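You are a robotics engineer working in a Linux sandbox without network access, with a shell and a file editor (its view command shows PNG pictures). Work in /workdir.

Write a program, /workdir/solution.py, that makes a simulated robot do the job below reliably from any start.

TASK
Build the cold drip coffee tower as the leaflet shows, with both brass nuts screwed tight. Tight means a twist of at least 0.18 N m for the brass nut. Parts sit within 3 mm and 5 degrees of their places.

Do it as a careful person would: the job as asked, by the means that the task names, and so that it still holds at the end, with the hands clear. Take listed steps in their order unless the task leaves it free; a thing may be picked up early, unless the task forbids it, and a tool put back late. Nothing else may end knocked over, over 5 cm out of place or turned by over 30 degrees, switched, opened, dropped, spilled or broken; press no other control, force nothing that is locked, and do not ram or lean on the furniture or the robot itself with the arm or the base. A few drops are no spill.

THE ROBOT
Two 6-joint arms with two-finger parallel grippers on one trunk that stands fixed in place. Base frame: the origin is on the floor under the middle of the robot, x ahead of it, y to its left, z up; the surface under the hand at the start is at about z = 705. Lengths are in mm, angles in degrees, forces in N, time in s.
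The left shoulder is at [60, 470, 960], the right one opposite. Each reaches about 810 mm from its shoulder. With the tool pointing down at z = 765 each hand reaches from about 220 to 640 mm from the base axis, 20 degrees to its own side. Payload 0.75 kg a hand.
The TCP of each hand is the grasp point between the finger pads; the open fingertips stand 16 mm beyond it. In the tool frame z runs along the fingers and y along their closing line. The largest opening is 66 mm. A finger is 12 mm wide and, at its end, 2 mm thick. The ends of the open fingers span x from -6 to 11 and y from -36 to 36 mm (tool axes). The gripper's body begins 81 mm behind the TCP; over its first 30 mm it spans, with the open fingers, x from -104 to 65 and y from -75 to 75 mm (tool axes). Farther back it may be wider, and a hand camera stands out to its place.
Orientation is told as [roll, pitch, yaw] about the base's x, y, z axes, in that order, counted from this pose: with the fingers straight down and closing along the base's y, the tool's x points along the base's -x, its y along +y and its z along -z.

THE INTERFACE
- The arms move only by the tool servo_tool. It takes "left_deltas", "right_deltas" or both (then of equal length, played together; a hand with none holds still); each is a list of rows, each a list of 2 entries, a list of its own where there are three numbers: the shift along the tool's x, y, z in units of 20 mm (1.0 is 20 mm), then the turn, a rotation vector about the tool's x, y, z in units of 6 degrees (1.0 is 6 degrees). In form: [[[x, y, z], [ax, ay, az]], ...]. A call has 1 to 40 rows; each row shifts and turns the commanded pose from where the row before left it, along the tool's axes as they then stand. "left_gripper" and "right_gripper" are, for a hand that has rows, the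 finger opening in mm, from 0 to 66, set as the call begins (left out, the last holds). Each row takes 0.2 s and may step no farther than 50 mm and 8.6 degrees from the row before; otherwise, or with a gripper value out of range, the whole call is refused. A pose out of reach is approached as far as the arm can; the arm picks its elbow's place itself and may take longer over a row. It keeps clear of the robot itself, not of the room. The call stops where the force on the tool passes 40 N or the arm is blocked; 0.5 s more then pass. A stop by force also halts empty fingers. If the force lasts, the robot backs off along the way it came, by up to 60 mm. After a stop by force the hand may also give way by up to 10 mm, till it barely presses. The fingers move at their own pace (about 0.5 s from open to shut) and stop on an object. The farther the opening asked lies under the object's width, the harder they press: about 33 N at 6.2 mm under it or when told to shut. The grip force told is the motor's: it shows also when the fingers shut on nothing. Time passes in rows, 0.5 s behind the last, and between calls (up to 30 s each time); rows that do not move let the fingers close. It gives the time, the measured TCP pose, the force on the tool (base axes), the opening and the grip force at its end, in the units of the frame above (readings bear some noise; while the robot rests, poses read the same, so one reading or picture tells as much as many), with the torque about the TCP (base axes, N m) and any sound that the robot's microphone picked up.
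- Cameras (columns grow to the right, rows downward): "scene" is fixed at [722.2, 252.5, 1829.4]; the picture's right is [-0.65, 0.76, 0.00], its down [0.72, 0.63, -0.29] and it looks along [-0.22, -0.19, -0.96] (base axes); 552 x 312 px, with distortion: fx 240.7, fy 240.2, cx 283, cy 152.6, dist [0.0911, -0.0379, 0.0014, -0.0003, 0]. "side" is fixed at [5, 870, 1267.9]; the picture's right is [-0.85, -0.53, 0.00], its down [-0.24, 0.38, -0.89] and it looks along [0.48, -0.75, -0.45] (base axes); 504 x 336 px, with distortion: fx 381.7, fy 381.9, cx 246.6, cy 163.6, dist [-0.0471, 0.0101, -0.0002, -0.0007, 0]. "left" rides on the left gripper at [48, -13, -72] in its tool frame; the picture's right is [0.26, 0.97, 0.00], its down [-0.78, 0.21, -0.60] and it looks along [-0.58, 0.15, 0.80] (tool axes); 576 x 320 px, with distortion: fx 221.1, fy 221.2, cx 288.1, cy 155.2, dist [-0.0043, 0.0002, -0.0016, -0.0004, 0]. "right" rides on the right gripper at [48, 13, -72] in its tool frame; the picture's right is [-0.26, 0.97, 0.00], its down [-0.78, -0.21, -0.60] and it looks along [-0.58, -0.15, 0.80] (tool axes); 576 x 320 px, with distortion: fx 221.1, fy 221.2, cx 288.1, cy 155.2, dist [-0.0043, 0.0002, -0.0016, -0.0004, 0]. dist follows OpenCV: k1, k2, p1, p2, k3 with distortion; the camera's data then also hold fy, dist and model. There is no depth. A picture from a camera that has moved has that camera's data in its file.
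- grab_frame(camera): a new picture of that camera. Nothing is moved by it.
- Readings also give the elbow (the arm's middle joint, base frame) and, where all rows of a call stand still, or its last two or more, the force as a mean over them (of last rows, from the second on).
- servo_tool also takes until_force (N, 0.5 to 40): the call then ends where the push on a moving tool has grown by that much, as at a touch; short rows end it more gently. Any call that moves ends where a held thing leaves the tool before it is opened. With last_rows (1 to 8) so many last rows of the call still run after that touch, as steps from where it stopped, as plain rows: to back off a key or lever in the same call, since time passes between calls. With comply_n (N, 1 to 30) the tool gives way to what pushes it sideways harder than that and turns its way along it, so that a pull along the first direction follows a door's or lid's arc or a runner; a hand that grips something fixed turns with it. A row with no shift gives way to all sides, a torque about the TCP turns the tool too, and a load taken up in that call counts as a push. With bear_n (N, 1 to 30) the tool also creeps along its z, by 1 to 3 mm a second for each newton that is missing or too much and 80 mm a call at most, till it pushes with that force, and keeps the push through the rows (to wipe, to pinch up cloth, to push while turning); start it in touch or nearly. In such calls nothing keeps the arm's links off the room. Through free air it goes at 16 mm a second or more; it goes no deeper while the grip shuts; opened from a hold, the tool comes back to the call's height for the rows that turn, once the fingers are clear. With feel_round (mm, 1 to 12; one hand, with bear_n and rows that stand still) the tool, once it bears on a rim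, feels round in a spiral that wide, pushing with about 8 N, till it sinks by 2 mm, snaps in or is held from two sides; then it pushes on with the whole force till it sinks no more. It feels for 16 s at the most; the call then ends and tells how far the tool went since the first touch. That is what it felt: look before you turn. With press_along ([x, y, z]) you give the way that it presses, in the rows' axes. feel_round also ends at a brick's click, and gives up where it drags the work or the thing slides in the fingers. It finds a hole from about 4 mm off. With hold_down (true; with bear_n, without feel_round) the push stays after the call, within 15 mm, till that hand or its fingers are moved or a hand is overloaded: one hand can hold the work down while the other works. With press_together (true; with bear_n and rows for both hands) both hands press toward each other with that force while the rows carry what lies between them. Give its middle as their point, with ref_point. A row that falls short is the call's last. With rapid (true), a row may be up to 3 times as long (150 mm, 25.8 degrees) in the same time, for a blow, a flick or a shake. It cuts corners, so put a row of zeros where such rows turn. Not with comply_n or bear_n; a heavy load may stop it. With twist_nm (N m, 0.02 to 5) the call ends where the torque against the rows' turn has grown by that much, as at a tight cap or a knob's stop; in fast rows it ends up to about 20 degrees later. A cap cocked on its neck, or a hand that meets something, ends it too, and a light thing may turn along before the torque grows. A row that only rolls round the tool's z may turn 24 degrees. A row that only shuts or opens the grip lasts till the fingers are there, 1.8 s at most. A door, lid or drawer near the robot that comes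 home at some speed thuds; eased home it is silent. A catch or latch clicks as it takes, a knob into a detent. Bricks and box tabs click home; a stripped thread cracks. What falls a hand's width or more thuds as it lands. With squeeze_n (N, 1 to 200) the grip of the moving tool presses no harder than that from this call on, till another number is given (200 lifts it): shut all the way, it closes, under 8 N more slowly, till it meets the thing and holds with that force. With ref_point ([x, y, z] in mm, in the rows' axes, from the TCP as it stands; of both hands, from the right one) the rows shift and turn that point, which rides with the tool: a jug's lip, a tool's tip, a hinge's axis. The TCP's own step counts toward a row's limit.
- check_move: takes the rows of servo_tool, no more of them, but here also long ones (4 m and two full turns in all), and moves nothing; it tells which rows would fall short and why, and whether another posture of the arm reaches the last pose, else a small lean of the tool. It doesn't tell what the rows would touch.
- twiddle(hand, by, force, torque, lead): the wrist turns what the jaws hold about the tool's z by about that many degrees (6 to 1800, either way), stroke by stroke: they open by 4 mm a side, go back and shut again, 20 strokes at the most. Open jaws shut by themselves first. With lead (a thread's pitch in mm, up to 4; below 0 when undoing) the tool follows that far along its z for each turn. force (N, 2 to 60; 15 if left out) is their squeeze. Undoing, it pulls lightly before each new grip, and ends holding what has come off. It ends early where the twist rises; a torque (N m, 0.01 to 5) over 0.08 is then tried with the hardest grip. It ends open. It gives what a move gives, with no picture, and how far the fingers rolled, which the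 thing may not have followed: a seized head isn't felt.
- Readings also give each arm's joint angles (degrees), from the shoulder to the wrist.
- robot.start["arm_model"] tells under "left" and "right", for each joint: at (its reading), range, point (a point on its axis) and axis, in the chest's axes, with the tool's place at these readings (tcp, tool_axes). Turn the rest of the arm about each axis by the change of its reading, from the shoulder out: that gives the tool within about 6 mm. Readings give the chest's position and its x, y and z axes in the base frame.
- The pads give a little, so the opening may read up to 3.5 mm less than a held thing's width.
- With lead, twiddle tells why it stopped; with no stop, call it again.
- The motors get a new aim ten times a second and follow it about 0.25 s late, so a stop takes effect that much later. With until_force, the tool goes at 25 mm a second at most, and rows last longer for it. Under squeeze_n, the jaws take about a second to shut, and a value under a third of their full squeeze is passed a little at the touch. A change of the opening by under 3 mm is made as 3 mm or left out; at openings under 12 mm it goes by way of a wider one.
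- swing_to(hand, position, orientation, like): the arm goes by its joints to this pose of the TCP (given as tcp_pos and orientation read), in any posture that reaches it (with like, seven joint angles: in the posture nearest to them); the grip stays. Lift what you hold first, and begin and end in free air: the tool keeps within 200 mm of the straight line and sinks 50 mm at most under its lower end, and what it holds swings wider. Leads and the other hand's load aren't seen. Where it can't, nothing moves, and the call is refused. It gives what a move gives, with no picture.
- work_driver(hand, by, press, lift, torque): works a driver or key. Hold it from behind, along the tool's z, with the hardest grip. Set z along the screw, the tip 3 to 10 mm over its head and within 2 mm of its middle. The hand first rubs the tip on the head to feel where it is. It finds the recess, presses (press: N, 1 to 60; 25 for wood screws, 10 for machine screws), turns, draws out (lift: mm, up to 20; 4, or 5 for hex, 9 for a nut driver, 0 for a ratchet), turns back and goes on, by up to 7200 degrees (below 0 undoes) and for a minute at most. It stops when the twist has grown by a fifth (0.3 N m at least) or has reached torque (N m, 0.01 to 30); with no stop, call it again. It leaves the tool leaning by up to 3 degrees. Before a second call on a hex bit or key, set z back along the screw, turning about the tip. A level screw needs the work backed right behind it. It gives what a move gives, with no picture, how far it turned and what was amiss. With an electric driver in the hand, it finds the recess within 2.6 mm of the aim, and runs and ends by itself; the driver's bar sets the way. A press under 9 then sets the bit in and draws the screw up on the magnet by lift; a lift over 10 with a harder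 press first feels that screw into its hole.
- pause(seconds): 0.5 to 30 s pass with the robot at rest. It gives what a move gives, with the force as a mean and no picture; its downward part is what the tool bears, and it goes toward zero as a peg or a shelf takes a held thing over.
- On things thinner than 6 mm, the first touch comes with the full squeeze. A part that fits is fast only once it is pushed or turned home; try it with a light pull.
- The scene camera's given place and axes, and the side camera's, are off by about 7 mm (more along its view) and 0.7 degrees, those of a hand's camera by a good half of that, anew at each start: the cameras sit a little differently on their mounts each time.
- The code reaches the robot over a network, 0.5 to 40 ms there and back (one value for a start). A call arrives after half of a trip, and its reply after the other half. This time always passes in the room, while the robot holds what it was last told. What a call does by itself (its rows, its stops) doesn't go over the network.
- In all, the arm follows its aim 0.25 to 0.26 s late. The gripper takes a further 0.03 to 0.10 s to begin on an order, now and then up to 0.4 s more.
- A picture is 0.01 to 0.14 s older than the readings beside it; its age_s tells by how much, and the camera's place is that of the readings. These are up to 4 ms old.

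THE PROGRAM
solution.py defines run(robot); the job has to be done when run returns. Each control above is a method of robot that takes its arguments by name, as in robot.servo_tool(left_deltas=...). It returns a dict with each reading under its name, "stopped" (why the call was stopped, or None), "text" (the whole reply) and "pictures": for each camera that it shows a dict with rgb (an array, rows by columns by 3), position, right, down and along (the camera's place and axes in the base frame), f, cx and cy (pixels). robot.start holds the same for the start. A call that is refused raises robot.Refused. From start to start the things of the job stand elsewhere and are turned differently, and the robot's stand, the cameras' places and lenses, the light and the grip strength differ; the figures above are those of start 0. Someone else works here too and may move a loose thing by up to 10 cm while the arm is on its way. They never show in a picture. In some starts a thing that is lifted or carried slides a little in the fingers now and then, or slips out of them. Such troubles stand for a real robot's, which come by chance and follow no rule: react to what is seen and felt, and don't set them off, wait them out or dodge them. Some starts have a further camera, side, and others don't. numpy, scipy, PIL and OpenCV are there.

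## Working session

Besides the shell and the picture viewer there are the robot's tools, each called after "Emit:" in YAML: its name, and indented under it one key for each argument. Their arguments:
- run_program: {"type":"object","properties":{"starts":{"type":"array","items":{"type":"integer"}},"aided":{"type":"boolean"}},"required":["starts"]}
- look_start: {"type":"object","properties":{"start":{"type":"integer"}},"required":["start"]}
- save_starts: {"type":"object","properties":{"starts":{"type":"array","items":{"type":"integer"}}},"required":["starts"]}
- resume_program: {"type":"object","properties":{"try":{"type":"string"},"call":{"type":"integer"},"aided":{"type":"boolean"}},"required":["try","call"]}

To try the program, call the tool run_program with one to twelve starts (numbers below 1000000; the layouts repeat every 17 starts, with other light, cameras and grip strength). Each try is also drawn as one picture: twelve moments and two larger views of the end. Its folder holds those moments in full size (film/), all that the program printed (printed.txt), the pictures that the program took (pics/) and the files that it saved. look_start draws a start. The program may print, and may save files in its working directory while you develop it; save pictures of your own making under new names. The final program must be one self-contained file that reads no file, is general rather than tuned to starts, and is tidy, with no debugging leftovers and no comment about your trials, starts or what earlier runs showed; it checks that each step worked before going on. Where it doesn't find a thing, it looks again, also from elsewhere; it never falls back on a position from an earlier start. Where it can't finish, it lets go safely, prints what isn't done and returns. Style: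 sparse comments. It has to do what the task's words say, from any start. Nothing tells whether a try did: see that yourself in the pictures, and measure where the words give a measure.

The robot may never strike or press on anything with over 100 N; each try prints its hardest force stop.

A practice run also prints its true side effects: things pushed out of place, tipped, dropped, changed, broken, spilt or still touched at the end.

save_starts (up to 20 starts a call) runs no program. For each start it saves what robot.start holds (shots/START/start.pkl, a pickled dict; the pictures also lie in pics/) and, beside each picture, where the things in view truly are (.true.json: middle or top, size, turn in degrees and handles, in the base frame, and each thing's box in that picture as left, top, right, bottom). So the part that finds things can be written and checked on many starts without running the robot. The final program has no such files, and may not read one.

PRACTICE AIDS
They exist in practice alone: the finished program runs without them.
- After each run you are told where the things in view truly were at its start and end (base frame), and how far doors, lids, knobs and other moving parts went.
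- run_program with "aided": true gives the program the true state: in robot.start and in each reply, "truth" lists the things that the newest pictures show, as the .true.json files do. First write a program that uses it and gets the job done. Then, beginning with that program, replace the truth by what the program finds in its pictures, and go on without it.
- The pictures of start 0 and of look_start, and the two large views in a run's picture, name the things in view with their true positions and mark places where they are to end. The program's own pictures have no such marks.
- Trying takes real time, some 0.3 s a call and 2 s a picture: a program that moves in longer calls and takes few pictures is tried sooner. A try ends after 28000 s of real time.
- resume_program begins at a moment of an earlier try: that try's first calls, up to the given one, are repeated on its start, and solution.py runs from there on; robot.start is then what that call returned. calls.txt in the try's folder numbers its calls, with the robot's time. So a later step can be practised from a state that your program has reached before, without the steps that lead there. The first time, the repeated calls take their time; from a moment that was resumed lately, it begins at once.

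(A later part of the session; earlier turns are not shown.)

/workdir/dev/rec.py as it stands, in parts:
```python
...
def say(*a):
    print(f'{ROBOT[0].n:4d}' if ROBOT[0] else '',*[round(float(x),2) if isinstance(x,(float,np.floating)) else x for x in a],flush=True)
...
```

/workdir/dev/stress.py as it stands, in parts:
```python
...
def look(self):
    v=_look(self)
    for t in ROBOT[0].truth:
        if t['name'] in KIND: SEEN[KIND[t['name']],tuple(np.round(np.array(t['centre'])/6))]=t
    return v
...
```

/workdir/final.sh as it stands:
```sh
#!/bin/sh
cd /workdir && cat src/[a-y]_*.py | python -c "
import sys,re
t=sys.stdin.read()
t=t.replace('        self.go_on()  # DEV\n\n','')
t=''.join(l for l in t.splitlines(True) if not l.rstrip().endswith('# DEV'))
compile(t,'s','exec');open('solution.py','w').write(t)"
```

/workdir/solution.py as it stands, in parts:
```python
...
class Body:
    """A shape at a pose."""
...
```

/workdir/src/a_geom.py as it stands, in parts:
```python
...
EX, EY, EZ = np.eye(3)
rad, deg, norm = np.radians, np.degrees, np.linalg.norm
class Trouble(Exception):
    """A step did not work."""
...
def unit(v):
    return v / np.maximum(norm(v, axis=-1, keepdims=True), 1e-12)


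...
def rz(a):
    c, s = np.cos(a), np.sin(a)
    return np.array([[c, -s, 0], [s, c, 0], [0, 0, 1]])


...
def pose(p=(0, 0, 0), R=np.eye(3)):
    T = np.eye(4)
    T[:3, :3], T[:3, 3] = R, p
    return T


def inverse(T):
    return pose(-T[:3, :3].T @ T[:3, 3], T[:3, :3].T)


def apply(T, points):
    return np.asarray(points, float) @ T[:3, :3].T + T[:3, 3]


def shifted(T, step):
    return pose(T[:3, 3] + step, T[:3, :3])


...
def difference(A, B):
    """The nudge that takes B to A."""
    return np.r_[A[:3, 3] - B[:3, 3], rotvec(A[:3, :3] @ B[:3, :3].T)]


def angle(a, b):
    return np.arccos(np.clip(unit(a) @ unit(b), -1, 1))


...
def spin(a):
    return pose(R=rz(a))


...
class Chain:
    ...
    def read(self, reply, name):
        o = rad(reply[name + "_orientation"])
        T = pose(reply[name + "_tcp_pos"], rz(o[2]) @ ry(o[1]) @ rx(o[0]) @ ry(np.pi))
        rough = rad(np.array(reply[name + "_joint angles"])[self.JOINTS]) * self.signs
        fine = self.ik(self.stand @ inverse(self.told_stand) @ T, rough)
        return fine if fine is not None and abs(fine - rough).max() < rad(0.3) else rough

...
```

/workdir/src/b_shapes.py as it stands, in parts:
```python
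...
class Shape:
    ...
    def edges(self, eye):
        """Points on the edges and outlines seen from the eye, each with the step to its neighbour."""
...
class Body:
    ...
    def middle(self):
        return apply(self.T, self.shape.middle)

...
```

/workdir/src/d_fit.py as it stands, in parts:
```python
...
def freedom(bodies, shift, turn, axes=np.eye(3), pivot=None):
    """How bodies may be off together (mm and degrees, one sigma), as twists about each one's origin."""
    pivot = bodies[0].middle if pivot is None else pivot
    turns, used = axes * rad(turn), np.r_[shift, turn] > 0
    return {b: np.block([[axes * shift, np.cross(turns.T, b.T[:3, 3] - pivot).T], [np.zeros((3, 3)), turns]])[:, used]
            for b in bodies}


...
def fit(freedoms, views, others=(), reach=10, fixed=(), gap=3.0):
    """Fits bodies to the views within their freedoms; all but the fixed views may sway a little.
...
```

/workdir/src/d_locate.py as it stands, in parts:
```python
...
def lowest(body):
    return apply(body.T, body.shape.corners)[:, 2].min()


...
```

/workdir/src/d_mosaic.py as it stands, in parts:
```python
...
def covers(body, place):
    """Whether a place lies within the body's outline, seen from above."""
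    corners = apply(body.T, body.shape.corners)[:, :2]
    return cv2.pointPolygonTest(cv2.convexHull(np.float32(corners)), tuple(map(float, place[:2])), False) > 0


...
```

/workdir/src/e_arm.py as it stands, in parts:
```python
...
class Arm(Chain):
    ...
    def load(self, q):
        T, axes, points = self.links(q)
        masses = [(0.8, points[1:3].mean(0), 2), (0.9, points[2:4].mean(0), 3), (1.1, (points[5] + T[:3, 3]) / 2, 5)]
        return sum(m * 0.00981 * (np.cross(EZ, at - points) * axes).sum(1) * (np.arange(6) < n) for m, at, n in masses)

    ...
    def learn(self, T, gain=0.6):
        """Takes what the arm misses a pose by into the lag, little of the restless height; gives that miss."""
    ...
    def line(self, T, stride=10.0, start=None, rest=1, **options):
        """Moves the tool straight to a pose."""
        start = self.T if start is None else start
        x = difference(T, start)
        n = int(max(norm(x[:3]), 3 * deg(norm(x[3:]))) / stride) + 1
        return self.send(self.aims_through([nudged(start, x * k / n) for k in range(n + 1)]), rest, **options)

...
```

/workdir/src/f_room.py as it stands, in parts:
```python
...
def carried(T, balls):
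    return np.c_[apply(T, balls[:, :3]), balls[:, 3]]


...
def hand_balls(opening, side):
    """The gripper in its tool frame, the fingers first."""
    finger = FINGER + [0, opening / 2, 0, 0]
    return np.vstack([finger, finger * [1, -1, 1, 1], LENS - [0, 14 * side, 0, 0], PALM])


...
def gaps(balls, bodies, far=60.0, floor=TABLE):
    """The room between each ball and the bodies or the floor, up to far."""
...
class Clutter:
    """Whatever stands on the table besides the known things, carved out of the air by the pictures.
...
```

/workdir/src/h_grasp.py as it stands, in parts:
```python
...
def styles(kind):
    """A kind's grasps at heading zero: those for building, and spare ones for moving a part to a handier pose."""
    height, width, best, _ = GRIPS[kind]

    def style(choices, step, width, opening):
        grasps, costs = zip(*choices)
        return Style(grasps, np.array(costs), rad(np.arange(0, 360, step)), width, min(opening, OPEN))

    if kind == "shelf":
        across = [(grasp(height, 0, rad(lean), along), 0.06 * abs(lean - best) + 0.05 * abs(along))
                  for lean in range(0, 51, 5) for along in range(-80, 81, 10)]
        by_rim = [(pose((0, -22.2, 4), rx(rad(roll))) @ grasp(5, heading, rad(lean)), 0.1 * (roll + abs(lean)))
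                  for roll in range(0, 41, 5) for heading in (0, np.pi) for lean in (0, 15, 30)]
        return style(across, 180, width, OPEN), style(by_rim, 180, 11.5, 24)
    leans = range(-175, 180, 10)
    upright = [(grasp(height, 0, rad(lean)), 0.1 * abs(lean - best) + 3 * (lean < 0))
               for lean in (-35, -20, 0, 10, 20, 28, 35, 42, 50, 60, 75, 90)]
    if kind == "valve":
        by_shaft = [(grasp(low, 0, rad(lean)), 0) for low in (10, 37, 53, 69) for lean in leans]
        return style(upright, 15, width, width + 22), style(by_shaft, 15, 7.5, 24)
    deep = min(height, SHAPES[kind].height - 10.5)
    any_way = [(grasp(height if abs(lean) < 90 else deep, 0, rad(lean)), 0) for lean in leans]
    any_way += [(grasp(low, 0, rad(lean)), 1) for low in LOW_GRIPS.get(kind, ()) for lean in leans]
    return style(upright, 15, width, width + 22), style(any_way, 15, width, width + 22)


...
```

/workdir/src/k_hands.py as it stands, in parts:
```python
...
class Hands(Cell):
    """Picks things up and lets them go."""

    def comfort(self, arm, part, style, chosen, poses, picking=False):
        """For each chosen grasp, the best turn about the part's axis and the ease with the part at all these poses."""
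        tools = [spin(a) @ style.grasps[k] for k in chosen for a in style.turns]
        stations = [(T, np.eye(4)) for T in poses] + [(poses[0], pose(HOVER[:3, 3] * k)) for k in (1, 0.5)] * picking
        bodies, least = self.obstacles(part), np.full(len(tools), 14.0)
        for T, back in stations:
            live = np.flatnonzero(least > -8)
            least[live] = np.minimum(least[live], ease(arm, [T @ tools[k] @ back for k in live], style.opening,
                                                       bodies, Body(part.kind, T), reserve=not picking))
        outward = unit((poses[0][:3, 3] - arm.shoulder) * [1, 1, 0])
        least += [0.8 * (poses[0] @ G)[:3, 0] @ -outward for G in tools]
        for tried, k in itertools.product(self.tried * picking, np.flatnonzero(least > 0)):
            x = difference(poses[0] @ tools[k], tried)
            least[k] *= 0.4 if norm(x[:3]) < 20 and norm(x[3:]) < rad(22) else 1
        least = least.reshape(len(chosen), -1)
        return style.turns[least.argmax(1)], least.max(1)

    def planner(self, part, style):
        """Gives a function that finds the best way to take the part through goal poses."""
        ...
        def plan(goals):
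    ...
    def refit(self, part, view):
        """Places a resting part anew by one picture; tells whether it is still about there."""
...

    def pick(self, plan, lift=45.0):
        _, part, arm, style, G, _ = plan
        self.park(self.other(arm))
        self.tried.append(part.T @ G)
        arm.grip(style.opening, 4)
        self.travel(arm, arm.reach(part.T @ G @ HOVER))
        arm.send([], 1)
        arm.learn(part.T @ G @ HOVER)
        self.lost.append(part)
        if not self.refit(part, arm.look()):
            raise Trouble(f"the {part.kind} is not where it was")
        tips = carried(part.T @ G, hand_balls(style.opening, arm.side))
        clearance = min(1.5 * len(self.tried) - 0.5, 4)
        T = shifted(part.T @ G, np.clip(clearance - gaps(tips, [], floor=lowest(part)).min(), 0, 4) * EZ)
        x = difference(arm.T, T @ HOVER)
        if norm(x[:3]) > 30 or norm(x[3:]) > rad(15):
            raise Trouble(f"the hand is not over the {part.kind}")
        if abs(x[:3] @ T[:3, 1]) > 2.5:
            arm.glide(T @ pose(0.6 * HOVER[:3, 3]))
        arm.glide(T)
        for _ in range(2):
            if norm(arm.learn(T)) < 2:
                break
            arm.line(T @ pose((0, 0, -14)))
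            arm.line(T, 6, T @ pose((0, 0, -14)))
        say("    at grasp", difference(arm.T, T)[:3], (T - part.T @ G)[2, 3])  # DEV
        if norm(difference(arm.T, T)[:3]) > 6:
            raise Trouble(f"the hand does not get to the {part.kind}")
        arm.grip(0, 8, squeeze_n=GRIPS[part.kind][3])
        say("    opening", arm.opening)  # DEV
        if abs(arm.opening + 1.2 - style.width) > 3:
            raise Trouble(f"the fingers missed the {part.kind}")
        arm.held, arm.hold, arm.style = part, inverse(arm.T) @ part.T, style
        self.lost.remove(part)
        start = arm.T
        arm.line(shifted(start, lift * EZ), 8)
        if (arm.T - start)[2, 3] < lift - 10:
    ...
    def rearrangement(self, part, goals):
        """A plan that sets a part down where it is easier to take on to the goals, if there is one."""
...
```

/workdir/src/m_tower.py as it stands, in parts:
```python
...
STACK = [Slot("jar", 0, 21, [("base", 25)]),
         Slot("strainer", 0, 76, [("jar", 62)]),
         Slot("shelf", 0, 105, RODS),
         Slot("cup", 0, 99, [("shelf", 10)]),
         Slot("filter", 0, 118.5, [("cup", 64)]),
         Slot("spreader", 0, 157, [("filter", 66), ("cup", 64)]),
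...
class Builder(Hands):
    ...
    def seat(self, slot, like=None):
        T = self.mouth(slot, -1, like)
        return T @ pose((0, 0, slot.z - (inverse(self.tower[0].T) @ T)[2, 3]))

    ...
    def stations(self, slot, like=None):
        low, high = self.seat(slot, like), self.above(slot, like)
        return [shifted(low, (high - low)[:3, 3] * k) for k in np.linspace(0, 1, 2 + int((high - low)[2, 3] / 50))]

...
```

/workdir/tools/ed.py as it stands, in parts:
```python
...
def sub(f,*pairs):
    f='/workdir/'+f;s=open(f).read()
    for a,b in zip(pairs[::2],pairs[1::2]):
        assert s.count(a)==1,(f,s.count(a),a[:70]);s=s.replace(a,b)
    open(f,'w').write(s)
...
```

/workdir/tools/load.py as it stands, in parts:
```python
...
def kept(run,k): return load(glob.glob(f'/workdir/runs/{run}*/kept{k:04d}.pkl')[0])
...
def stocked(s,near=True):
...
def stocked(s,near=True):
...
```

```bash
cd /workdir && sed -n '/^def freedom/,/^def sweep/p' src/d_fit.py | head -90; grep -n "def lowest" -A4 src/*.py; cat tools/ed.py
```

```text
def freedom(bodies, shift, turn, axes=np.eye(3), pivot=None):
    """How bodies may be off together (mm and degrees, one sigma), as twists about each one's origin."""
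    pivot = bodies[0].middle if pivot is None else pivot
    turns, used = axes * rad(turn), np.r_[shift, turn] > 0
    return {b: np.block([[axes * shift, np.cross(turns.T, b.T[:3, 3] - pivot).T], [np.zeros((3, 3)), turns]])[:, used]
            for b in bodies}


def outline(body, view, T, blockers, gap=3.0):
    """The body's visible edge points: places, pixels, normals and how they move per millimetre."""
    points, steps = body.shape.edges(apply(inverse(body.T), T[:3, 3]))
    points, steps = apply(body.T, points), steps @ body.T[:3, :3].T
    uv, depth = view.project(points, T)
    along = view.project(points + steps * 0.1, T)[0] - uv
    keep = view.sees(uv) & (depth > 15)
    keep &= np.diff(np.cumsum(keep * np.minimum(10 * norm(along, axis=1), gap)) // gap, prepend=0) > 0
    for other in blockers:
        keep[keep] = ~other.blocks(points[keep], T[:3, 3])
    uv, normal = uv[keep], unit(along[keep])[:, ::-1] * [1, -1]
    slope = np.c_[normal * view.K[[0, 1], [0, 1]], -((uv - view.K[:2, 2]) * normal).sum(1)] / depth[keep, None]
    return points[keep], uv, normal, slope @ T[:3, :3].T


def crossings(view, uv, normal, reach):
    """The strongest picture edges along each normal: offsets in pixels and strengths from 0 to 1."""
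    offsets = np.arange(-reach - 1.5, reach + 1.6, 0.5)
    across = normal[:, ::-1] * [1, -1]
    at = uv[:, None, None] + offsets[:, None] * normal[:, None, None] + \
        np.array([-1.5, 0, 1.5])[:, None, None] * across[:, None, None]
    strip = cv2.remap(view.smooth, at.reshape(len(uv), -1, 2).astype(np.float32), None, cv2.INTER_CUBIC,
                      borderMode=cv2.BORDER_REPLICATE).reshape(len(uv), 3, -1, 3)
    change = strip[:, :, 3:] - strip[:, :, :-3]
    g = norm(change.mean(1), axis=2) / 1.5
    askew = norm(change[:, 0] - change[:, 2], axis=2) / 3
    a, b, c = g[:, :-2], g[:, 1:-1], g[:, 2:]
    place = offsets[2:-3] + 0.25 + 0.25 * (a - c) / np.minimum(a - 2 * b + c, -1e-6)
    strength = b * b / (b * b + view.grain ** 2 + 3 * askew[:, 1:-1] ** 2)
    strength *= (b > a) & (b >= c) & view.sees(at[:, 1, 2:-3])
    top = np.argsort(-strength, axis=1)[:, :2 + int(reach // 3)]
    return np.take_along_axis(place, top, 1), np.take_along_axis(strength, top, 1)


def snap(d, places, strengths, width):
    pull = strengths * np.exp(-0.5 * ((places - d[..., None]) / width) ** 2)
    return pull.max(-1), places[np.arange(len(places)), pull.argmax(-1)]


def settle(J, places, strengths, x0, starts, widths):
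    """Moves each start to the nearest good agreement of edges and prior; gives the best."""
    x, eye = starts, np.eye(J.shape[1])
    for width in widths:
        pull, target = snap(x @ J.T, places, strengths, width)
        weighted = (pull ** 2 / (pull + 0.15) / (1.5 * width) ** 2)[:, None, :] * J.T
        H = weighted @ J + eye
        x = np.linalg.solve(H, weighted @ target[:, :, None] - x0[:, None])[:, :, 0]
    best = np.argmax(snap(x @ J.T, places, strengths, widths[-1])[0].sum(1) - 0.7 * ((x + x0) ** 2).sum(1))
    return x[best]


def promising(J, places, strengths, x0, reach, keep=14):
    """Draws poses from the prior and keeps those that lie on most edges."""
    steps = np.arange(-reach - 2, reach + 3, dtype=np.float32)
    table = snap(np.tile(steps[:, None], len(J)), places, strengths, 2.0)[0]
    table[[0, -1]] = table.mean()
    x = DICE.normal(size=(2400, J.shape[1])) * DICE.uniform(0.3, 1.3, (2400, 1))
    x[0] = 0
    for scatter in (0.2, 0):
        index = np.clip(x @ J.T + reach + 2.5, 0, len(steps) - 1).astype(int)
        merit = table[index, np.arange(len(J))].sum(1) - 0.7 * ((x + x0) ** 2).sum(1)
        x = x[np.argsort(-merit)[:60]]
        if scatter:
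            x = np.vstack([x] + [x + DICE.normal(size=x.shape) * scatter for _ in range(15)])
    return x[:keep]


def fit(freedoms, views, others=(), reach=10, fixed=(), gap=3.0):
    """Fits bodies to the views within their freedoms; all but the fixed views may sway a little.

    Each body gets its score (the share of its edges found) and the number of edge points seen.
    Gives the score of all together.
    """
    ends = np.cumsum([0] + [next(iter(f.values())).shape[1] for f in freedoms] + [6 * (v not in fixed) for v in views])
    n, x, modes = ends[len(freedoms)], np.zeros(ends[-1]), {}
    for k, group in enumerate(freedoms):
        for body, twists in group.items():
            modes.setdefault(body, np.zeros((6, len(x))))[:, ends[k]:ends[k + 1]] = twists
            body.score, body.seen = 0.0, 0
    sways = [np.zeros((6, len(x))) for _ in views]
    for k, (view, sway) in enumerate(zip(views, sways), len(freedoms)):
        if view not in fixed:
src/d_locate.py:58:def lowest(body):
src/d_locate.py-59-    return apply(body.T, body.shape.corners)[:, 2].min()
src/d_locate.py-60-
src/d_locate.py-61-
src/d_locate.py-62-def near(body, others):
import re
def sub(f,*pairs):
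    f='/workdir/'+f;s=open(f).read()
    for a,b in zip(pairs[::2],pairs[1::2]):
        assert s.count(a)==1,(f,s.count(a),a[:70]);s=s.replace(a,b)
    open(f,'w').write(s)
def put(f,name,new,indent=4):
    "replace def/method by name"
    f='/workdir/'+f;s=open(f).read();p=' '*indent
    m=re.search(rf'^{p}def {name}\(.*?(?=^ {{0,{indent}}}\S|\Z)',s,re.S|re.M);assert m,name
    old=m.group(0);tail=old[len(old.rstrip('\n')):]
    s=s[:m.start()]+(new.strip('\n')+tail if new.strip() else '')+s[m.end():]
    open(f,'w').write(s)
```

```bash
cd /workdir && cat > tools/tb4.py <<'EOF'
exec(open('/workdir/tools/load.py').read())
for run,k,tn,tb in (('040_start104',544,(639,-144),(491,-282,-91)),('040_start104',574,(640,-141),(500,-276,-91)),('040_start121',527,(639,-144),(492,-282,-91)),('040_start121',557,(640,-142),(500,-276,-91)),('040_start121',587,(641,-136),(514,-267,-93))):
    n,V,B,O=kept(run,k);nut=B[0];b=min((o for o in O if o.kind=='board'),key=lambda o:norm(o.middle-nut.middle))
    loc=lambda:abs(apply(inverse(b.T),nut.middle)[:2])-[122.5,170]
    true=abs(rz(rad(tb[2]))[:2,:2].T@(np.array(tn)-tb[:2]))-[122.5,170]
    a=loc();T0=b.T;out=[]
    for reach in (14,24):
        b.T=T0;s=fit([freedom([b],(4,4,0.5),(0,0,0.7))],V,O+B,reach,V);out+=[loc(),round(b.score,2),b.seen]
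    print(run,k,'true',true,'before',a,'after',*out)
c=load('/workdir/runs/040_start104/ck_10.pkl');a=c.arms[1]
nut=[b for b in c.things if b.kind=='nut' and b not in c.tower][0];st=styles('nut')[0];boards=[b for b in c.things if b.kind=='board']
nut.T=shifted(nut.T,np.array([0,-1.5,0]))
for k in (3,4,5):
  for t in st.turns:
    T=nut.T@spin(t)@st.grasps[k];h=deg(np.arctan2(T[1,2],T[0,2]))
    if 50<h<72:
        side=unit(np.cross(T[:3,1],EZ))
        for op in (43,40):
          print(k,round(h),op,*[np.array([gaps(carried(shifted(T,s*side+u*EZ),hand_balls(op,-1)),boards,floor=0).min() for s in(-3,0,3)]) for u in(0,2,3)])
EOF
timeout 100 python tools/tb4.py
```

```text
040_start104 544 true [ 18.06 -24.43] before [ 19.7  -23.56] after [ 19.57 -23.84] 0.94 118 [ 19.57 -23.84] 0.94 118
040_start104 574 true [ 14.92 -32.38] before [ 22.8  -23.85] after [ 15.55 -32.4 ] 0.92 139 [ 15.55 -32.4 ] 0.92 139
040_start121 527 true [ 18.04 -25.43] before [ 19.83 -23.59] after [ 19.53 -24.11] 0.94 119 [ 19.53 -24.11] 0.94 119
040_start121 557 true [ 13.92 -32.36] before [ 20.18 -23.51] after [ 15.25 -32.29] 0.9 124 [ 15.25 -32.29] 0.9 124
040_start121 587 true [ 14.97 -50.03] before [ 26.88 -23.57] after [ 14.89 -26.72] 0.41 136 [ 14.88 -26.74] 0.43 136
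3 54 43 [-3.76 -1.31 -0.15] [-1.78 -1.31  1.13] [-0.78 -0.68  1.29]
3 54 40 [-2.88 -0.52  0.43] [-1.78 -0.44  2.  ] [-0.78 -0.11  2.13]
3 69 43 [-0.28  1.85  4.49] [0.81 3.03 5.27] [1.   3.71 5.82]
3 69 40 [0.01 2.33 5.  ] [1.34 3.41 5.73] [1.49 4.12 6.25]
4 54 43 [-2.89 -1.41 -0.53] [-2.37 -0.45  0.98] [-1.37 -0.39  1.89]
4 54 40 [-2.02 -1.41  0.26] [-2.02  0.42  1.47] [-1.37  0.46  2.28]
4 69 43 [-0.69  1.93  3.75] [0.89 2.75 5.23] [1.82 3.39 5.67]
4 69 40 [-0.24  2.44  4.08] [1.15 3.19 5.68] [2.02 3.78 6.13]
5 54 43 [-2.15 -2.05 -0.4 ] [-2.15 -0.05  0.64] [-1.71  0.29  1.46]
5 54 40 [-2.05 -1.89  0.46] [-1.28 -0.03  1.26] [-1.27  0.97  1.97]
5 69 43 [-0.55  1.44  2.87] [0.55 2.78 4.45] [1.39 3.3  5.31]
5 69 40 [-0.03  1.61  3.24] [0.9  3.25 4.75] [1.67 3.73 5.58]
```

```bash
cd /workdir && python - <<'EOF'
exec(open('tools/ed.py').read())
sub('src/h_grasp.py',
'''    return style(upright, 15, width, width + 22), style(any_way, 15, width, width + 22)
''','''    opening = width + (14 if kind == "nut" else 22)
    return style(upright, 15, width, opening), style(any_way, 15, width, opening)
''')
sub('src/k_hands.py',
'''    def comfort(self, arm, part, style, chosen, poses, picking=False):
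''','''    def boards_beside(self, part):
        """The boards whose edge is close to a part on the table; a finger that lands on one would shove it."""
        return [b for b in self.things if b.kind == "board" and not covers(b, part.middle) and
                gaps(np.r_[part.middle, part.shape.radius][None], [b], floor=0)[0] < 40]

    def comfort(self, arm, part, style, chosen, poses, picking=False):
''',
'''        least = least.reshape(len(chosen), -1)
''','''        hand = hand_balls(style.opening, arm.side)
        for board, k in itertools.product(self.boards_beside(part) * picking, np.flatnonzero(least > 0)):
            least[k] *= np.clip(0.7 + 0.1 * gaps(carried(poses[0] @ tools[k], hand), [board], floor=0).min(), 0.3, 1)
        least = least.reshape(len(chosen), -1)
''',
'''    def pick(self, plan, lift=45.0):
''','''    def eased(self, plan, view):
        """The tool's pose at the planned grasp, shifted a little to keep the fingers off the floor and board edges."""
        part, hand = plan.part, hand_balls(plan.style.opening, plan.arm.side)
        boards, T = self.boards_beside(part), part.T @ plan.grasp
        for board in boards:
            before = board.T
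            if fit([freedom([board], (6, 6, 0.5), (0, 0, 0.8))], [view], self.things, 20, [view]) < 0.6:
                board.T = before

        def room(T, boards=()):
            return gaps(carried(T, hand), boards, floor=lowest(part)).min()

        T = shifted(T, np.clip(min(1.5 * len(self.tried) - 0.5, 4) - room(T), 0, 4) * EZ)
        enough = min(room(T), 3)
        aside = max((0, -1.5, 1.5, -3, 3), key=lambda x: min(room(T @ pose((x, 0, 0)), boards), enough) - 0.1 * abs(x))
        say("    beside a board", aside, room(T, boards), room(T @ pose((aside, 0, 0)), boards), [round(b.score, 2) for b in boards]) if boards else 0  # DEV
        return T @ pose((aside, 0, 0))

    def pick(self, plan, lift=45.0):
''',
'''        if not self.refit(part, arm.look()):
            raise Trouble(f"the {part.kind} is not where it was")
        tips = carried(part.T @ G, hand_balls(style.opening, arm.side))
        clearance = min(1.5 * len(self.tried) - 0.5, 4)
        T = shifted(part.T @ G, np.clip(clearance - gaps(tips, [], floor=lowest(part)).min(), 0, 4) * EZ)
''','''        view = arm.look()
        if not self.refit(part, view):
            raise Trouble(f"the {part.kind} is not where it was")
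        T = self.eased(plan, view)
''',
'''            if norm(arm.learn(T)) < 2:
                break
''','''            if (arm.T - T)[2, 3] > 4.5 or norm(arm.learn(T)) < 2:
                break
''',
'''        if norm(difference(arm.T, T)[:3]) > 6:
''','''        if norm(difference(arm.T, T)[:3]) > 6:
            arm.line(shifted(arm.T @ pose((0, 0, -6)), 12 * EZ))
''')
EOF
cat > tools/tb5.py <<'EOF'
exec(open('/workdir/tools/load.py').read())
def show(c,part,slot,tag):
    goals=c.stations(slot);t=time.time()
    p=c.planner(part,styles(part.kind)[0])(goals);kind='direct'
    if p.merit<0: p=c.rearrangement(part,goals);kind='detour'
    if p is None: print(tag,part.kind,'NONE');return
    T=part.T@p.grasp;bs=c.boards_beside(part)
    print(tag,part.kind,part.middle.round(),'tilt',round(deg(part.tilt)),kind,f'merit {p.merit:.1f} lean {deg(angle(T[:3,2],-EZ)):.0f} head {deg(np.arctan2(T[1,2],T[0,2])):.0f} board room {gaps(carried(T,hand_balls(p.style.opening,p.arm.side)),bs,floor=0).min():.1f}',flush=True)
    return p
if sys.argv[1]=='a':
  for run,k in (('040_start104',544),('040_start121',527)):
    c=load(f'/workdir/runs/{run}/ck_10.pkl');nut=[b for b in c.things if b.kind=='nut' and b not in c.tower][0]
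    p=show(c,nut,c.slot,run);n,V,B,O=kept(run,k);c.tried=[0];c.refit(nut,V[0]);c.eased(p,V[0])
for s in (range(0,8) if sys.argv[1]=='a' else range(8,17)):
    c=stocked(s)
    used=[]
    for slot in STACK:
        loose=[b for b in c.things if b.kind==slot.kind and b not in c.tower]
        part=min(loose,key=lambda b:len(c.boards_beside(b)))
        if c.boards_beside(part): show(c,part,slot,f'L{s}')
        part.T=c.seat(slot);c.tower.append(part);c.slots.append(slot)
EOF
(timeout 300 python tools/tb5.py b > /tmp/b.txt 2>&1 &); timeout 300 python tools/tb5.py a; sleep 8; cat /tmp/b.txt
```

```text
040_start104 nut [ 640. -133.  712.] tilt 0 direct merit 5.6 lean 42 head 69 board room 0.7
     refit nut [ 0.87  0.9  -0.4 ] 0.65 74
     beside a board -3 1.12 3.96 [np.float64(0.94)]
040_start121 nut [ 640. -133.  712.] tilt 0 direct merit 6.0 lean 42 head 69 board room 0.9
     refit nut [ 1.02  1.14 -0.64] 0.63 74
     beside a board -3 1.12 3.98 [np.float64(0.94)]
Traceback (most recent call last):
  File "/workdir/tools/tb5.py", line 15, in <module>
    c=stocked(s)
  File "<string>", line 227, in stocked
  File "/workdir/src/m_tower.py", line 489, in site
    room = [min(b.shape.distance(apply(inverse(b.T) @ S, balls[:, :3])).min() - 6 for b in bodies)
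            ~~~^^^^^^^^^^^^^^^^^^^^^^^^^^^^^^^^^^^^^^^^^^^^^^^^^^^^^^^^^^^^^^^^^^^^^^^^^^^^^^^^^^^
  File "/workdir/src/m_tower.py", line 489, in <genexpr>
    room = [min(b.shape.distance(apply(inverse(b.T) @ S, balls[:, :3])).min() - 6 for b in bodies)
                ~~~~~~~~~~~~~~~~^^^^^^^^^^^^^^^^^^^^^^^^^^^^^^^^^^^^^^^
  File "/workdir/src/f_room.py", line 116, in distance
    return gap + self.allowance
                 ^^^^^^^^^^^^^^
AttributeError: 'Clutter' object has no attribute 'allowance'
Traceback (most recent call last):
  File "/workdir/tools/tb5.py", line 15, in <module>
    c=stocked(s)
  File "<string>", line 227, in stocked
  File "/workdir/src/m_tower.py", line 489, in site
    room = [min(b.shape.distance(apply(inverse(b.T) @ S, balls[:, :3])).min() - 6 for b in bodies)
            ~~~^^^^^^^^^^^^^^^^^^^^^^^^^^^^^^^^^^^^^^^^^^^^^^^^^^^^^^^^^^^^^^^^^^^^^^^^^^^^^^^^^^^
  File "/workdir/src/m_tower.py", line 489, in <genexpr>
    room = [min(b.shape.distance(apply(inverse(b.T) @ S, balls[:, :3])).min() - 6 for b in bodies)
                ~~~~~~~~~~~~~~~~^^^^^^^^^^^^^^^^^^^^^^^^^^^^^^^^^^^^^^^
  File "/workdir/src/f_room.py", line 116, in distance
    return gap + self.allowance
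                 ^^^^^^^^^^^^^^
AttributeError: 'Clutter' object has no attribute 'allowance'
```

```bash
cd /workdir && cat > tools/tb5.py <<'EOF'
exec(open('/workdir/tools/load.py').read())
Clutter.allowance=0.0
real=Hands.boards_beside
def show(c,part,slot):
    goals=c.stations(slot)
    p=c.planner(part,styles(part.kind)[0])(goals);kind='direct'
    if p.merit<0: p=c.rearrangement(part,goals);kind='detour'
    if p is None: return 'NONE'
    T=part.T@p.grasp;bs=real(c,part)
    return f'{kind} m{p.merit:.1f} l{deg(angle(T[:3,2],-EZ)):.0f} h{deg(np.arctan2(T[1,2],T[0,2])):.0f} room {gaps(carried(T,hand_balls(p.style.opening,p.arm.side)),bs,floor=0).min():.1f}'
for s in (range(0,8) if sys.argv[1]=='a' else range(8,17)):
    c=stocked(s)
    for slot in STACK:
        loose=[b for b in c.things if b.kind==slot.kind and b not in c.tower]
        part=min(loose,key=lambda b:len(c.boards_beside(b)))
        if c.boards_beside(part):
            new=show(c,part,slot);Hands.boards_beside=lambda s,p:[];old=show(c,part,slot);Hands.boards_beside=real
            print(f'L{s}',part.kind,part.middle.round(),'tilt',round(deg(part.tilt)),'|',new,'|','same' if new==old else old,flush=True)
        part.T=c.seat(slot);c.tower.append(part);c.slots.append(slot)
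EOF
timeout 400 python tools/tb5.py b > /tmp/b.txt 2>&1 & timeout 400 python tools/tb5.py a; wait; cat /tmp/b.txt
```

```text
L0 strainer [489. 441. 719.] tilt 14 | direct m12.0 l23 h42 room 8.5 | same
L0 nut [ 612. -191.  712.] tilt 0 | direct m9.6 l28 h90 room 5.4 | direct m9.2 l20 h75 room 1.7
L0 tank [645. 137. 742.] tilt 0 | direct m14.7 l35 h-30 room 41.4 | same
L1 filter [507. 396. 744.] tilt 17 | direct m12.2 l22 h35 room 44.8 | same
L2 jar [482. 207. 740.] tilt 12 | direct m14.3 l33 h2 room 39.8 | same
L2 nut [ 640. -133.  712.] tilt 0 | direct m4.9 l35 h60 room -0.3 | direct m7.3 l35 h60 room -0.3
L2 tank [622. 214. 742.] tilt 0 | direct m14.6 l35 h-12 room 39.6 | same
L3 spreader [218. 354. 720.] tilt 22 | direct m13.4 l30 h154 room 9.4 | same
L3 nut [ 371. -405.  716.] tilt 16 | direct m10.8 l15 h-120 room 4.6 | same
L3 lid [ 222. -308.  720.] tilt 23 | direct m12.7 l12 h180 room 7.6 | same
L4 strainer [306. 480. 723.] tilt 22 | direct m12.0 l13 h108 room 8.2 | same
L4 spreader [220. 426. 720.] tilt 21 | direct m12.6 l43 h141 room 11.1 | same
L4 nut [ 350. -413.  713.] tilt 0 | direct m11.3 l20 h-36 room 13.0 | same
L4 tank [400. 191. 743.] tilt 0 | direct m14.5 l35 h-75 room 50.0 | same
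L4 lid [ 221. -253.  719.] tilt 18 | direct m12.7 l18 h165 room 7.8 | same
L5 tank [579. 125. 743.] tilt 0 | direct m14.6 l35 h-45 room 48.1 | same
L6 jar [597. 276. 736.] tilt 0 | direct m14.4 l35 h-45 room 45.6 | same
L6 cup [582. 650. 731.] tilt 90 | direct m8.4 l0 h-37 room 60.0 | same
L6 filter [254. 361. 743.] tilt 18 | direct m12.2 l18 h-151 room 44.0 | same
L6 nut [539. -41. 715.] tilt 15 | direct m9.4 l19 h24 room 2.6 | direct m9.8 l19 h24 room 2.6
L7 cup [265. 391. 737.] tilt 0 | direct m13.6 l35 h105 room 32.0 | same
L7 filter [497. 442. 743.] tilt 17 | direct m12.2 l23 h37 room 44.8 | same
L7 spreader [271. 255. 719.] tilt 17 | direct m13.7 l22 h-129 room 9.8 | same
L7 nut [ 267. -377.  713.] tilt 12 | direct m9.7 l17 h-174 room 5.8 | same
L8 jar [575. 213. 740.] tilt 11 | direct m14.3 l35 h7 room 40.5 | same
L8 cup [296. 550. 732.] tilt 90 | direct m14.3 l33 h-66 room 60.0 | same
L8 lid [ 299. -136.  717.] tilt 13 | direct m12.5 l37 h87 room 11.1 | same
L9 filter [350. 347. 743.] tilt 15 | direct m12.2 l32 h-97 room 45.8 | same
L9 shelf [ 717. -378.  716.] tilt 11 | detour m7.7 l19 h21 room 3.4 | same
L9 tank [501. 140. 739.] tilt 48 | direct m13.9 l30 h-74 room 25.9 | same
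L9 lid [ 370. -368.  718.] tilt 22 | direct m12.8 l7 h129 room 11.0 | same
L10 cup [624. 593. 733.] tilt 86 | detour m14.1 l4 h101 room 60.0 | same
L10 filter [307. 375. 744.] tilt 16 | direct m12.2 l22 h-131 room 45.1 | same
L10 spreader [415. 532. 720.] tilt 12 | direct m13.9 l16 h76 room 7.4 | same
L10 nut [ 316. -126.  715.] tilt 16 | direct m5.4 l17 h77 room 3.8 | same
L10 tank [495. 244. 743.] tilt 0 | direct m14.6 l35 h-0 room 40.1 | same
L11 jar [492. 252. 741.] tilt 10 | direct m14.3 l34 h2 room 39.2 | same
L12 lid [210. -75. 718.] tilt 18 | direct m12.5 l17 h-178 room 9.5 | same
L13 jar [493. 206. 737.] tilt 0 | direct m14.3 l35 h3 room 30.7 | same
L13 spreader [231. 240. 720.] tilt 19 | direct m13.7 l17 h-153 room 11.0 | same
L13 nut [ 310. -409.  717.] tilt 43 | direct m11.2 l8 h-79 room 4.9 | same
L13 lid [ 226. -362.  721.] tilt 26 | direct m12.6 l18 h-145 room 9.8 | same
L14 jar [542. -18. 736.] tilt 0 | direct m14.4 l35 h45 room 56.0 | same
L14 tank [414.  48. 743.] tilt 0 | direct m14.6 l35 h-75 room 40.1 | same
L15 filter [266. 213. 742.] tilt 14 | direct m12.2 l21 h-120 room 48.6 | same
L16 jar [544. 165. 743.] tilt 14 | direct m14.3 l32 h-7 room 44.0 | same
L16 spreader [264. 402. 718.] tilt 15 | direct m10.8 l13 h160 room 12.5 | same
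L16 nut [ 398. -460.  715.] tilt 15 | direct m10.8 l9 h-137 room 5.0 | same
```

```bash
cd /workdir && python - <<'EOF'
exec(open('/workdir/tools/load.py').read())
n,V,B,O=kept('040_start104',544)
b=Body('board',pose((-500,900,705)))
print('unseen board:',fit([freedom([b],(6,6,0.5),(0,0,0.8))],V,O,20,V),b.T[:3,3])
EOF
./final.sh && awk 'length>120{print FNR": "length}' solution.py; grep -c "DEV\|say(" solution.py; diff sol_039.py solution.py; cp solution.py sol_041.py
```

```text
unseen board: 0.0 [-500.  900.  705.]
0
1633c1633,1634
<     return style(upright, 15, width, width + 22), style(any_way, 15, width, width + 22)
---
>     opening = width + (14 if kind == "nut" else 22)
>     return style(upright, 15, width, opening), style(any_way, 15, width, opening)
1689a1691,1695
>     def boards_beside(self, part):
>         """The boards whose edge is close to a part on the table; a finger that lands on one would shove it."""
>         return [b for b in self.things if b.kind == "board" and not covers(b, part.middle) and
>                 gaps(np.r_[part.middle, part.shape.radius][None], [b], floor=0)[0] < 40]
> 
1703a1710,1712
>         hand = hand_balls(style.opening, arm.side)
>         for board, k in itertools.product(self.boards_beside(part) * picking, np.flatnonzero(least > 0)):
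>             least[k] *= np.clip(0.7 + 0.1 * gaps(carried(poses[0] @ tools[k], hand), [board], floor=0).min(), 0.3, 1)
1738a1748,1764
>     def eased(self, plan, view):
>         """The tool's pose at the planned grasp, shifted a little to keep the fingers off the floor and board edges."""
>         part, hand = plan.part, hand_balls(plan.style.opening, plan.arm.side)
>         boards, T = self.boards_beside(part), part.T @ plan.grasp
>         for board in boards:
>             before = board.T
>             if fit([freedom([board], (6, 6, 0.5), (0, 0, 0.8))], [view], self.things, 20, [view]) < 0.6:
>                 board.T = before
> 
>         def room(T, boards=()):
>             return gaps(carried(T, hand), boards, floor=lowest(part)).min()
> 
>         T = shifted(T, np.clip(min(1.5 * len(self.tried) - 0.5, 4) - room(T), 0, 4) * EZ)
>         enough = min(room(T), 3)
>         aside = max((0, -1.5, 1.5, -3, 3), key=lambda x: min(room(T @ pose((x, 0, 0)), boards), enough) - 0.1 * abs(x))
>         return T @ pose((aside, 0, 0))
> 
1748c1774,1775
<         if not self.refit(part, arm.look()):
---
>         view = arm.look()
>         if not self.refit(part, view):
1750,1752c1777
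<         tips = carried(part.T @ G, hand_balls(style.opening, arm.side))
<         clearance = min(1.5 * len(self.tried) - 0.5, 4)
<         T = shifted(part.T @ G, np.clip(clearance - gaps(tips, [], floor=lowest(part)).min(), 0, 4) * EZ)
---
>         T = self.eased(plan, view)
1760c1785
<             if norm(arm.learn(T)) < 2:
---
>             if (arm.T - T)[2, 3] > 4.5 or norm(arm.learn(T)) < 2:
1764a1790
>             arm.line(shifted(arm.T @ pose((0, 0, -6)), 12 * EZ))
```

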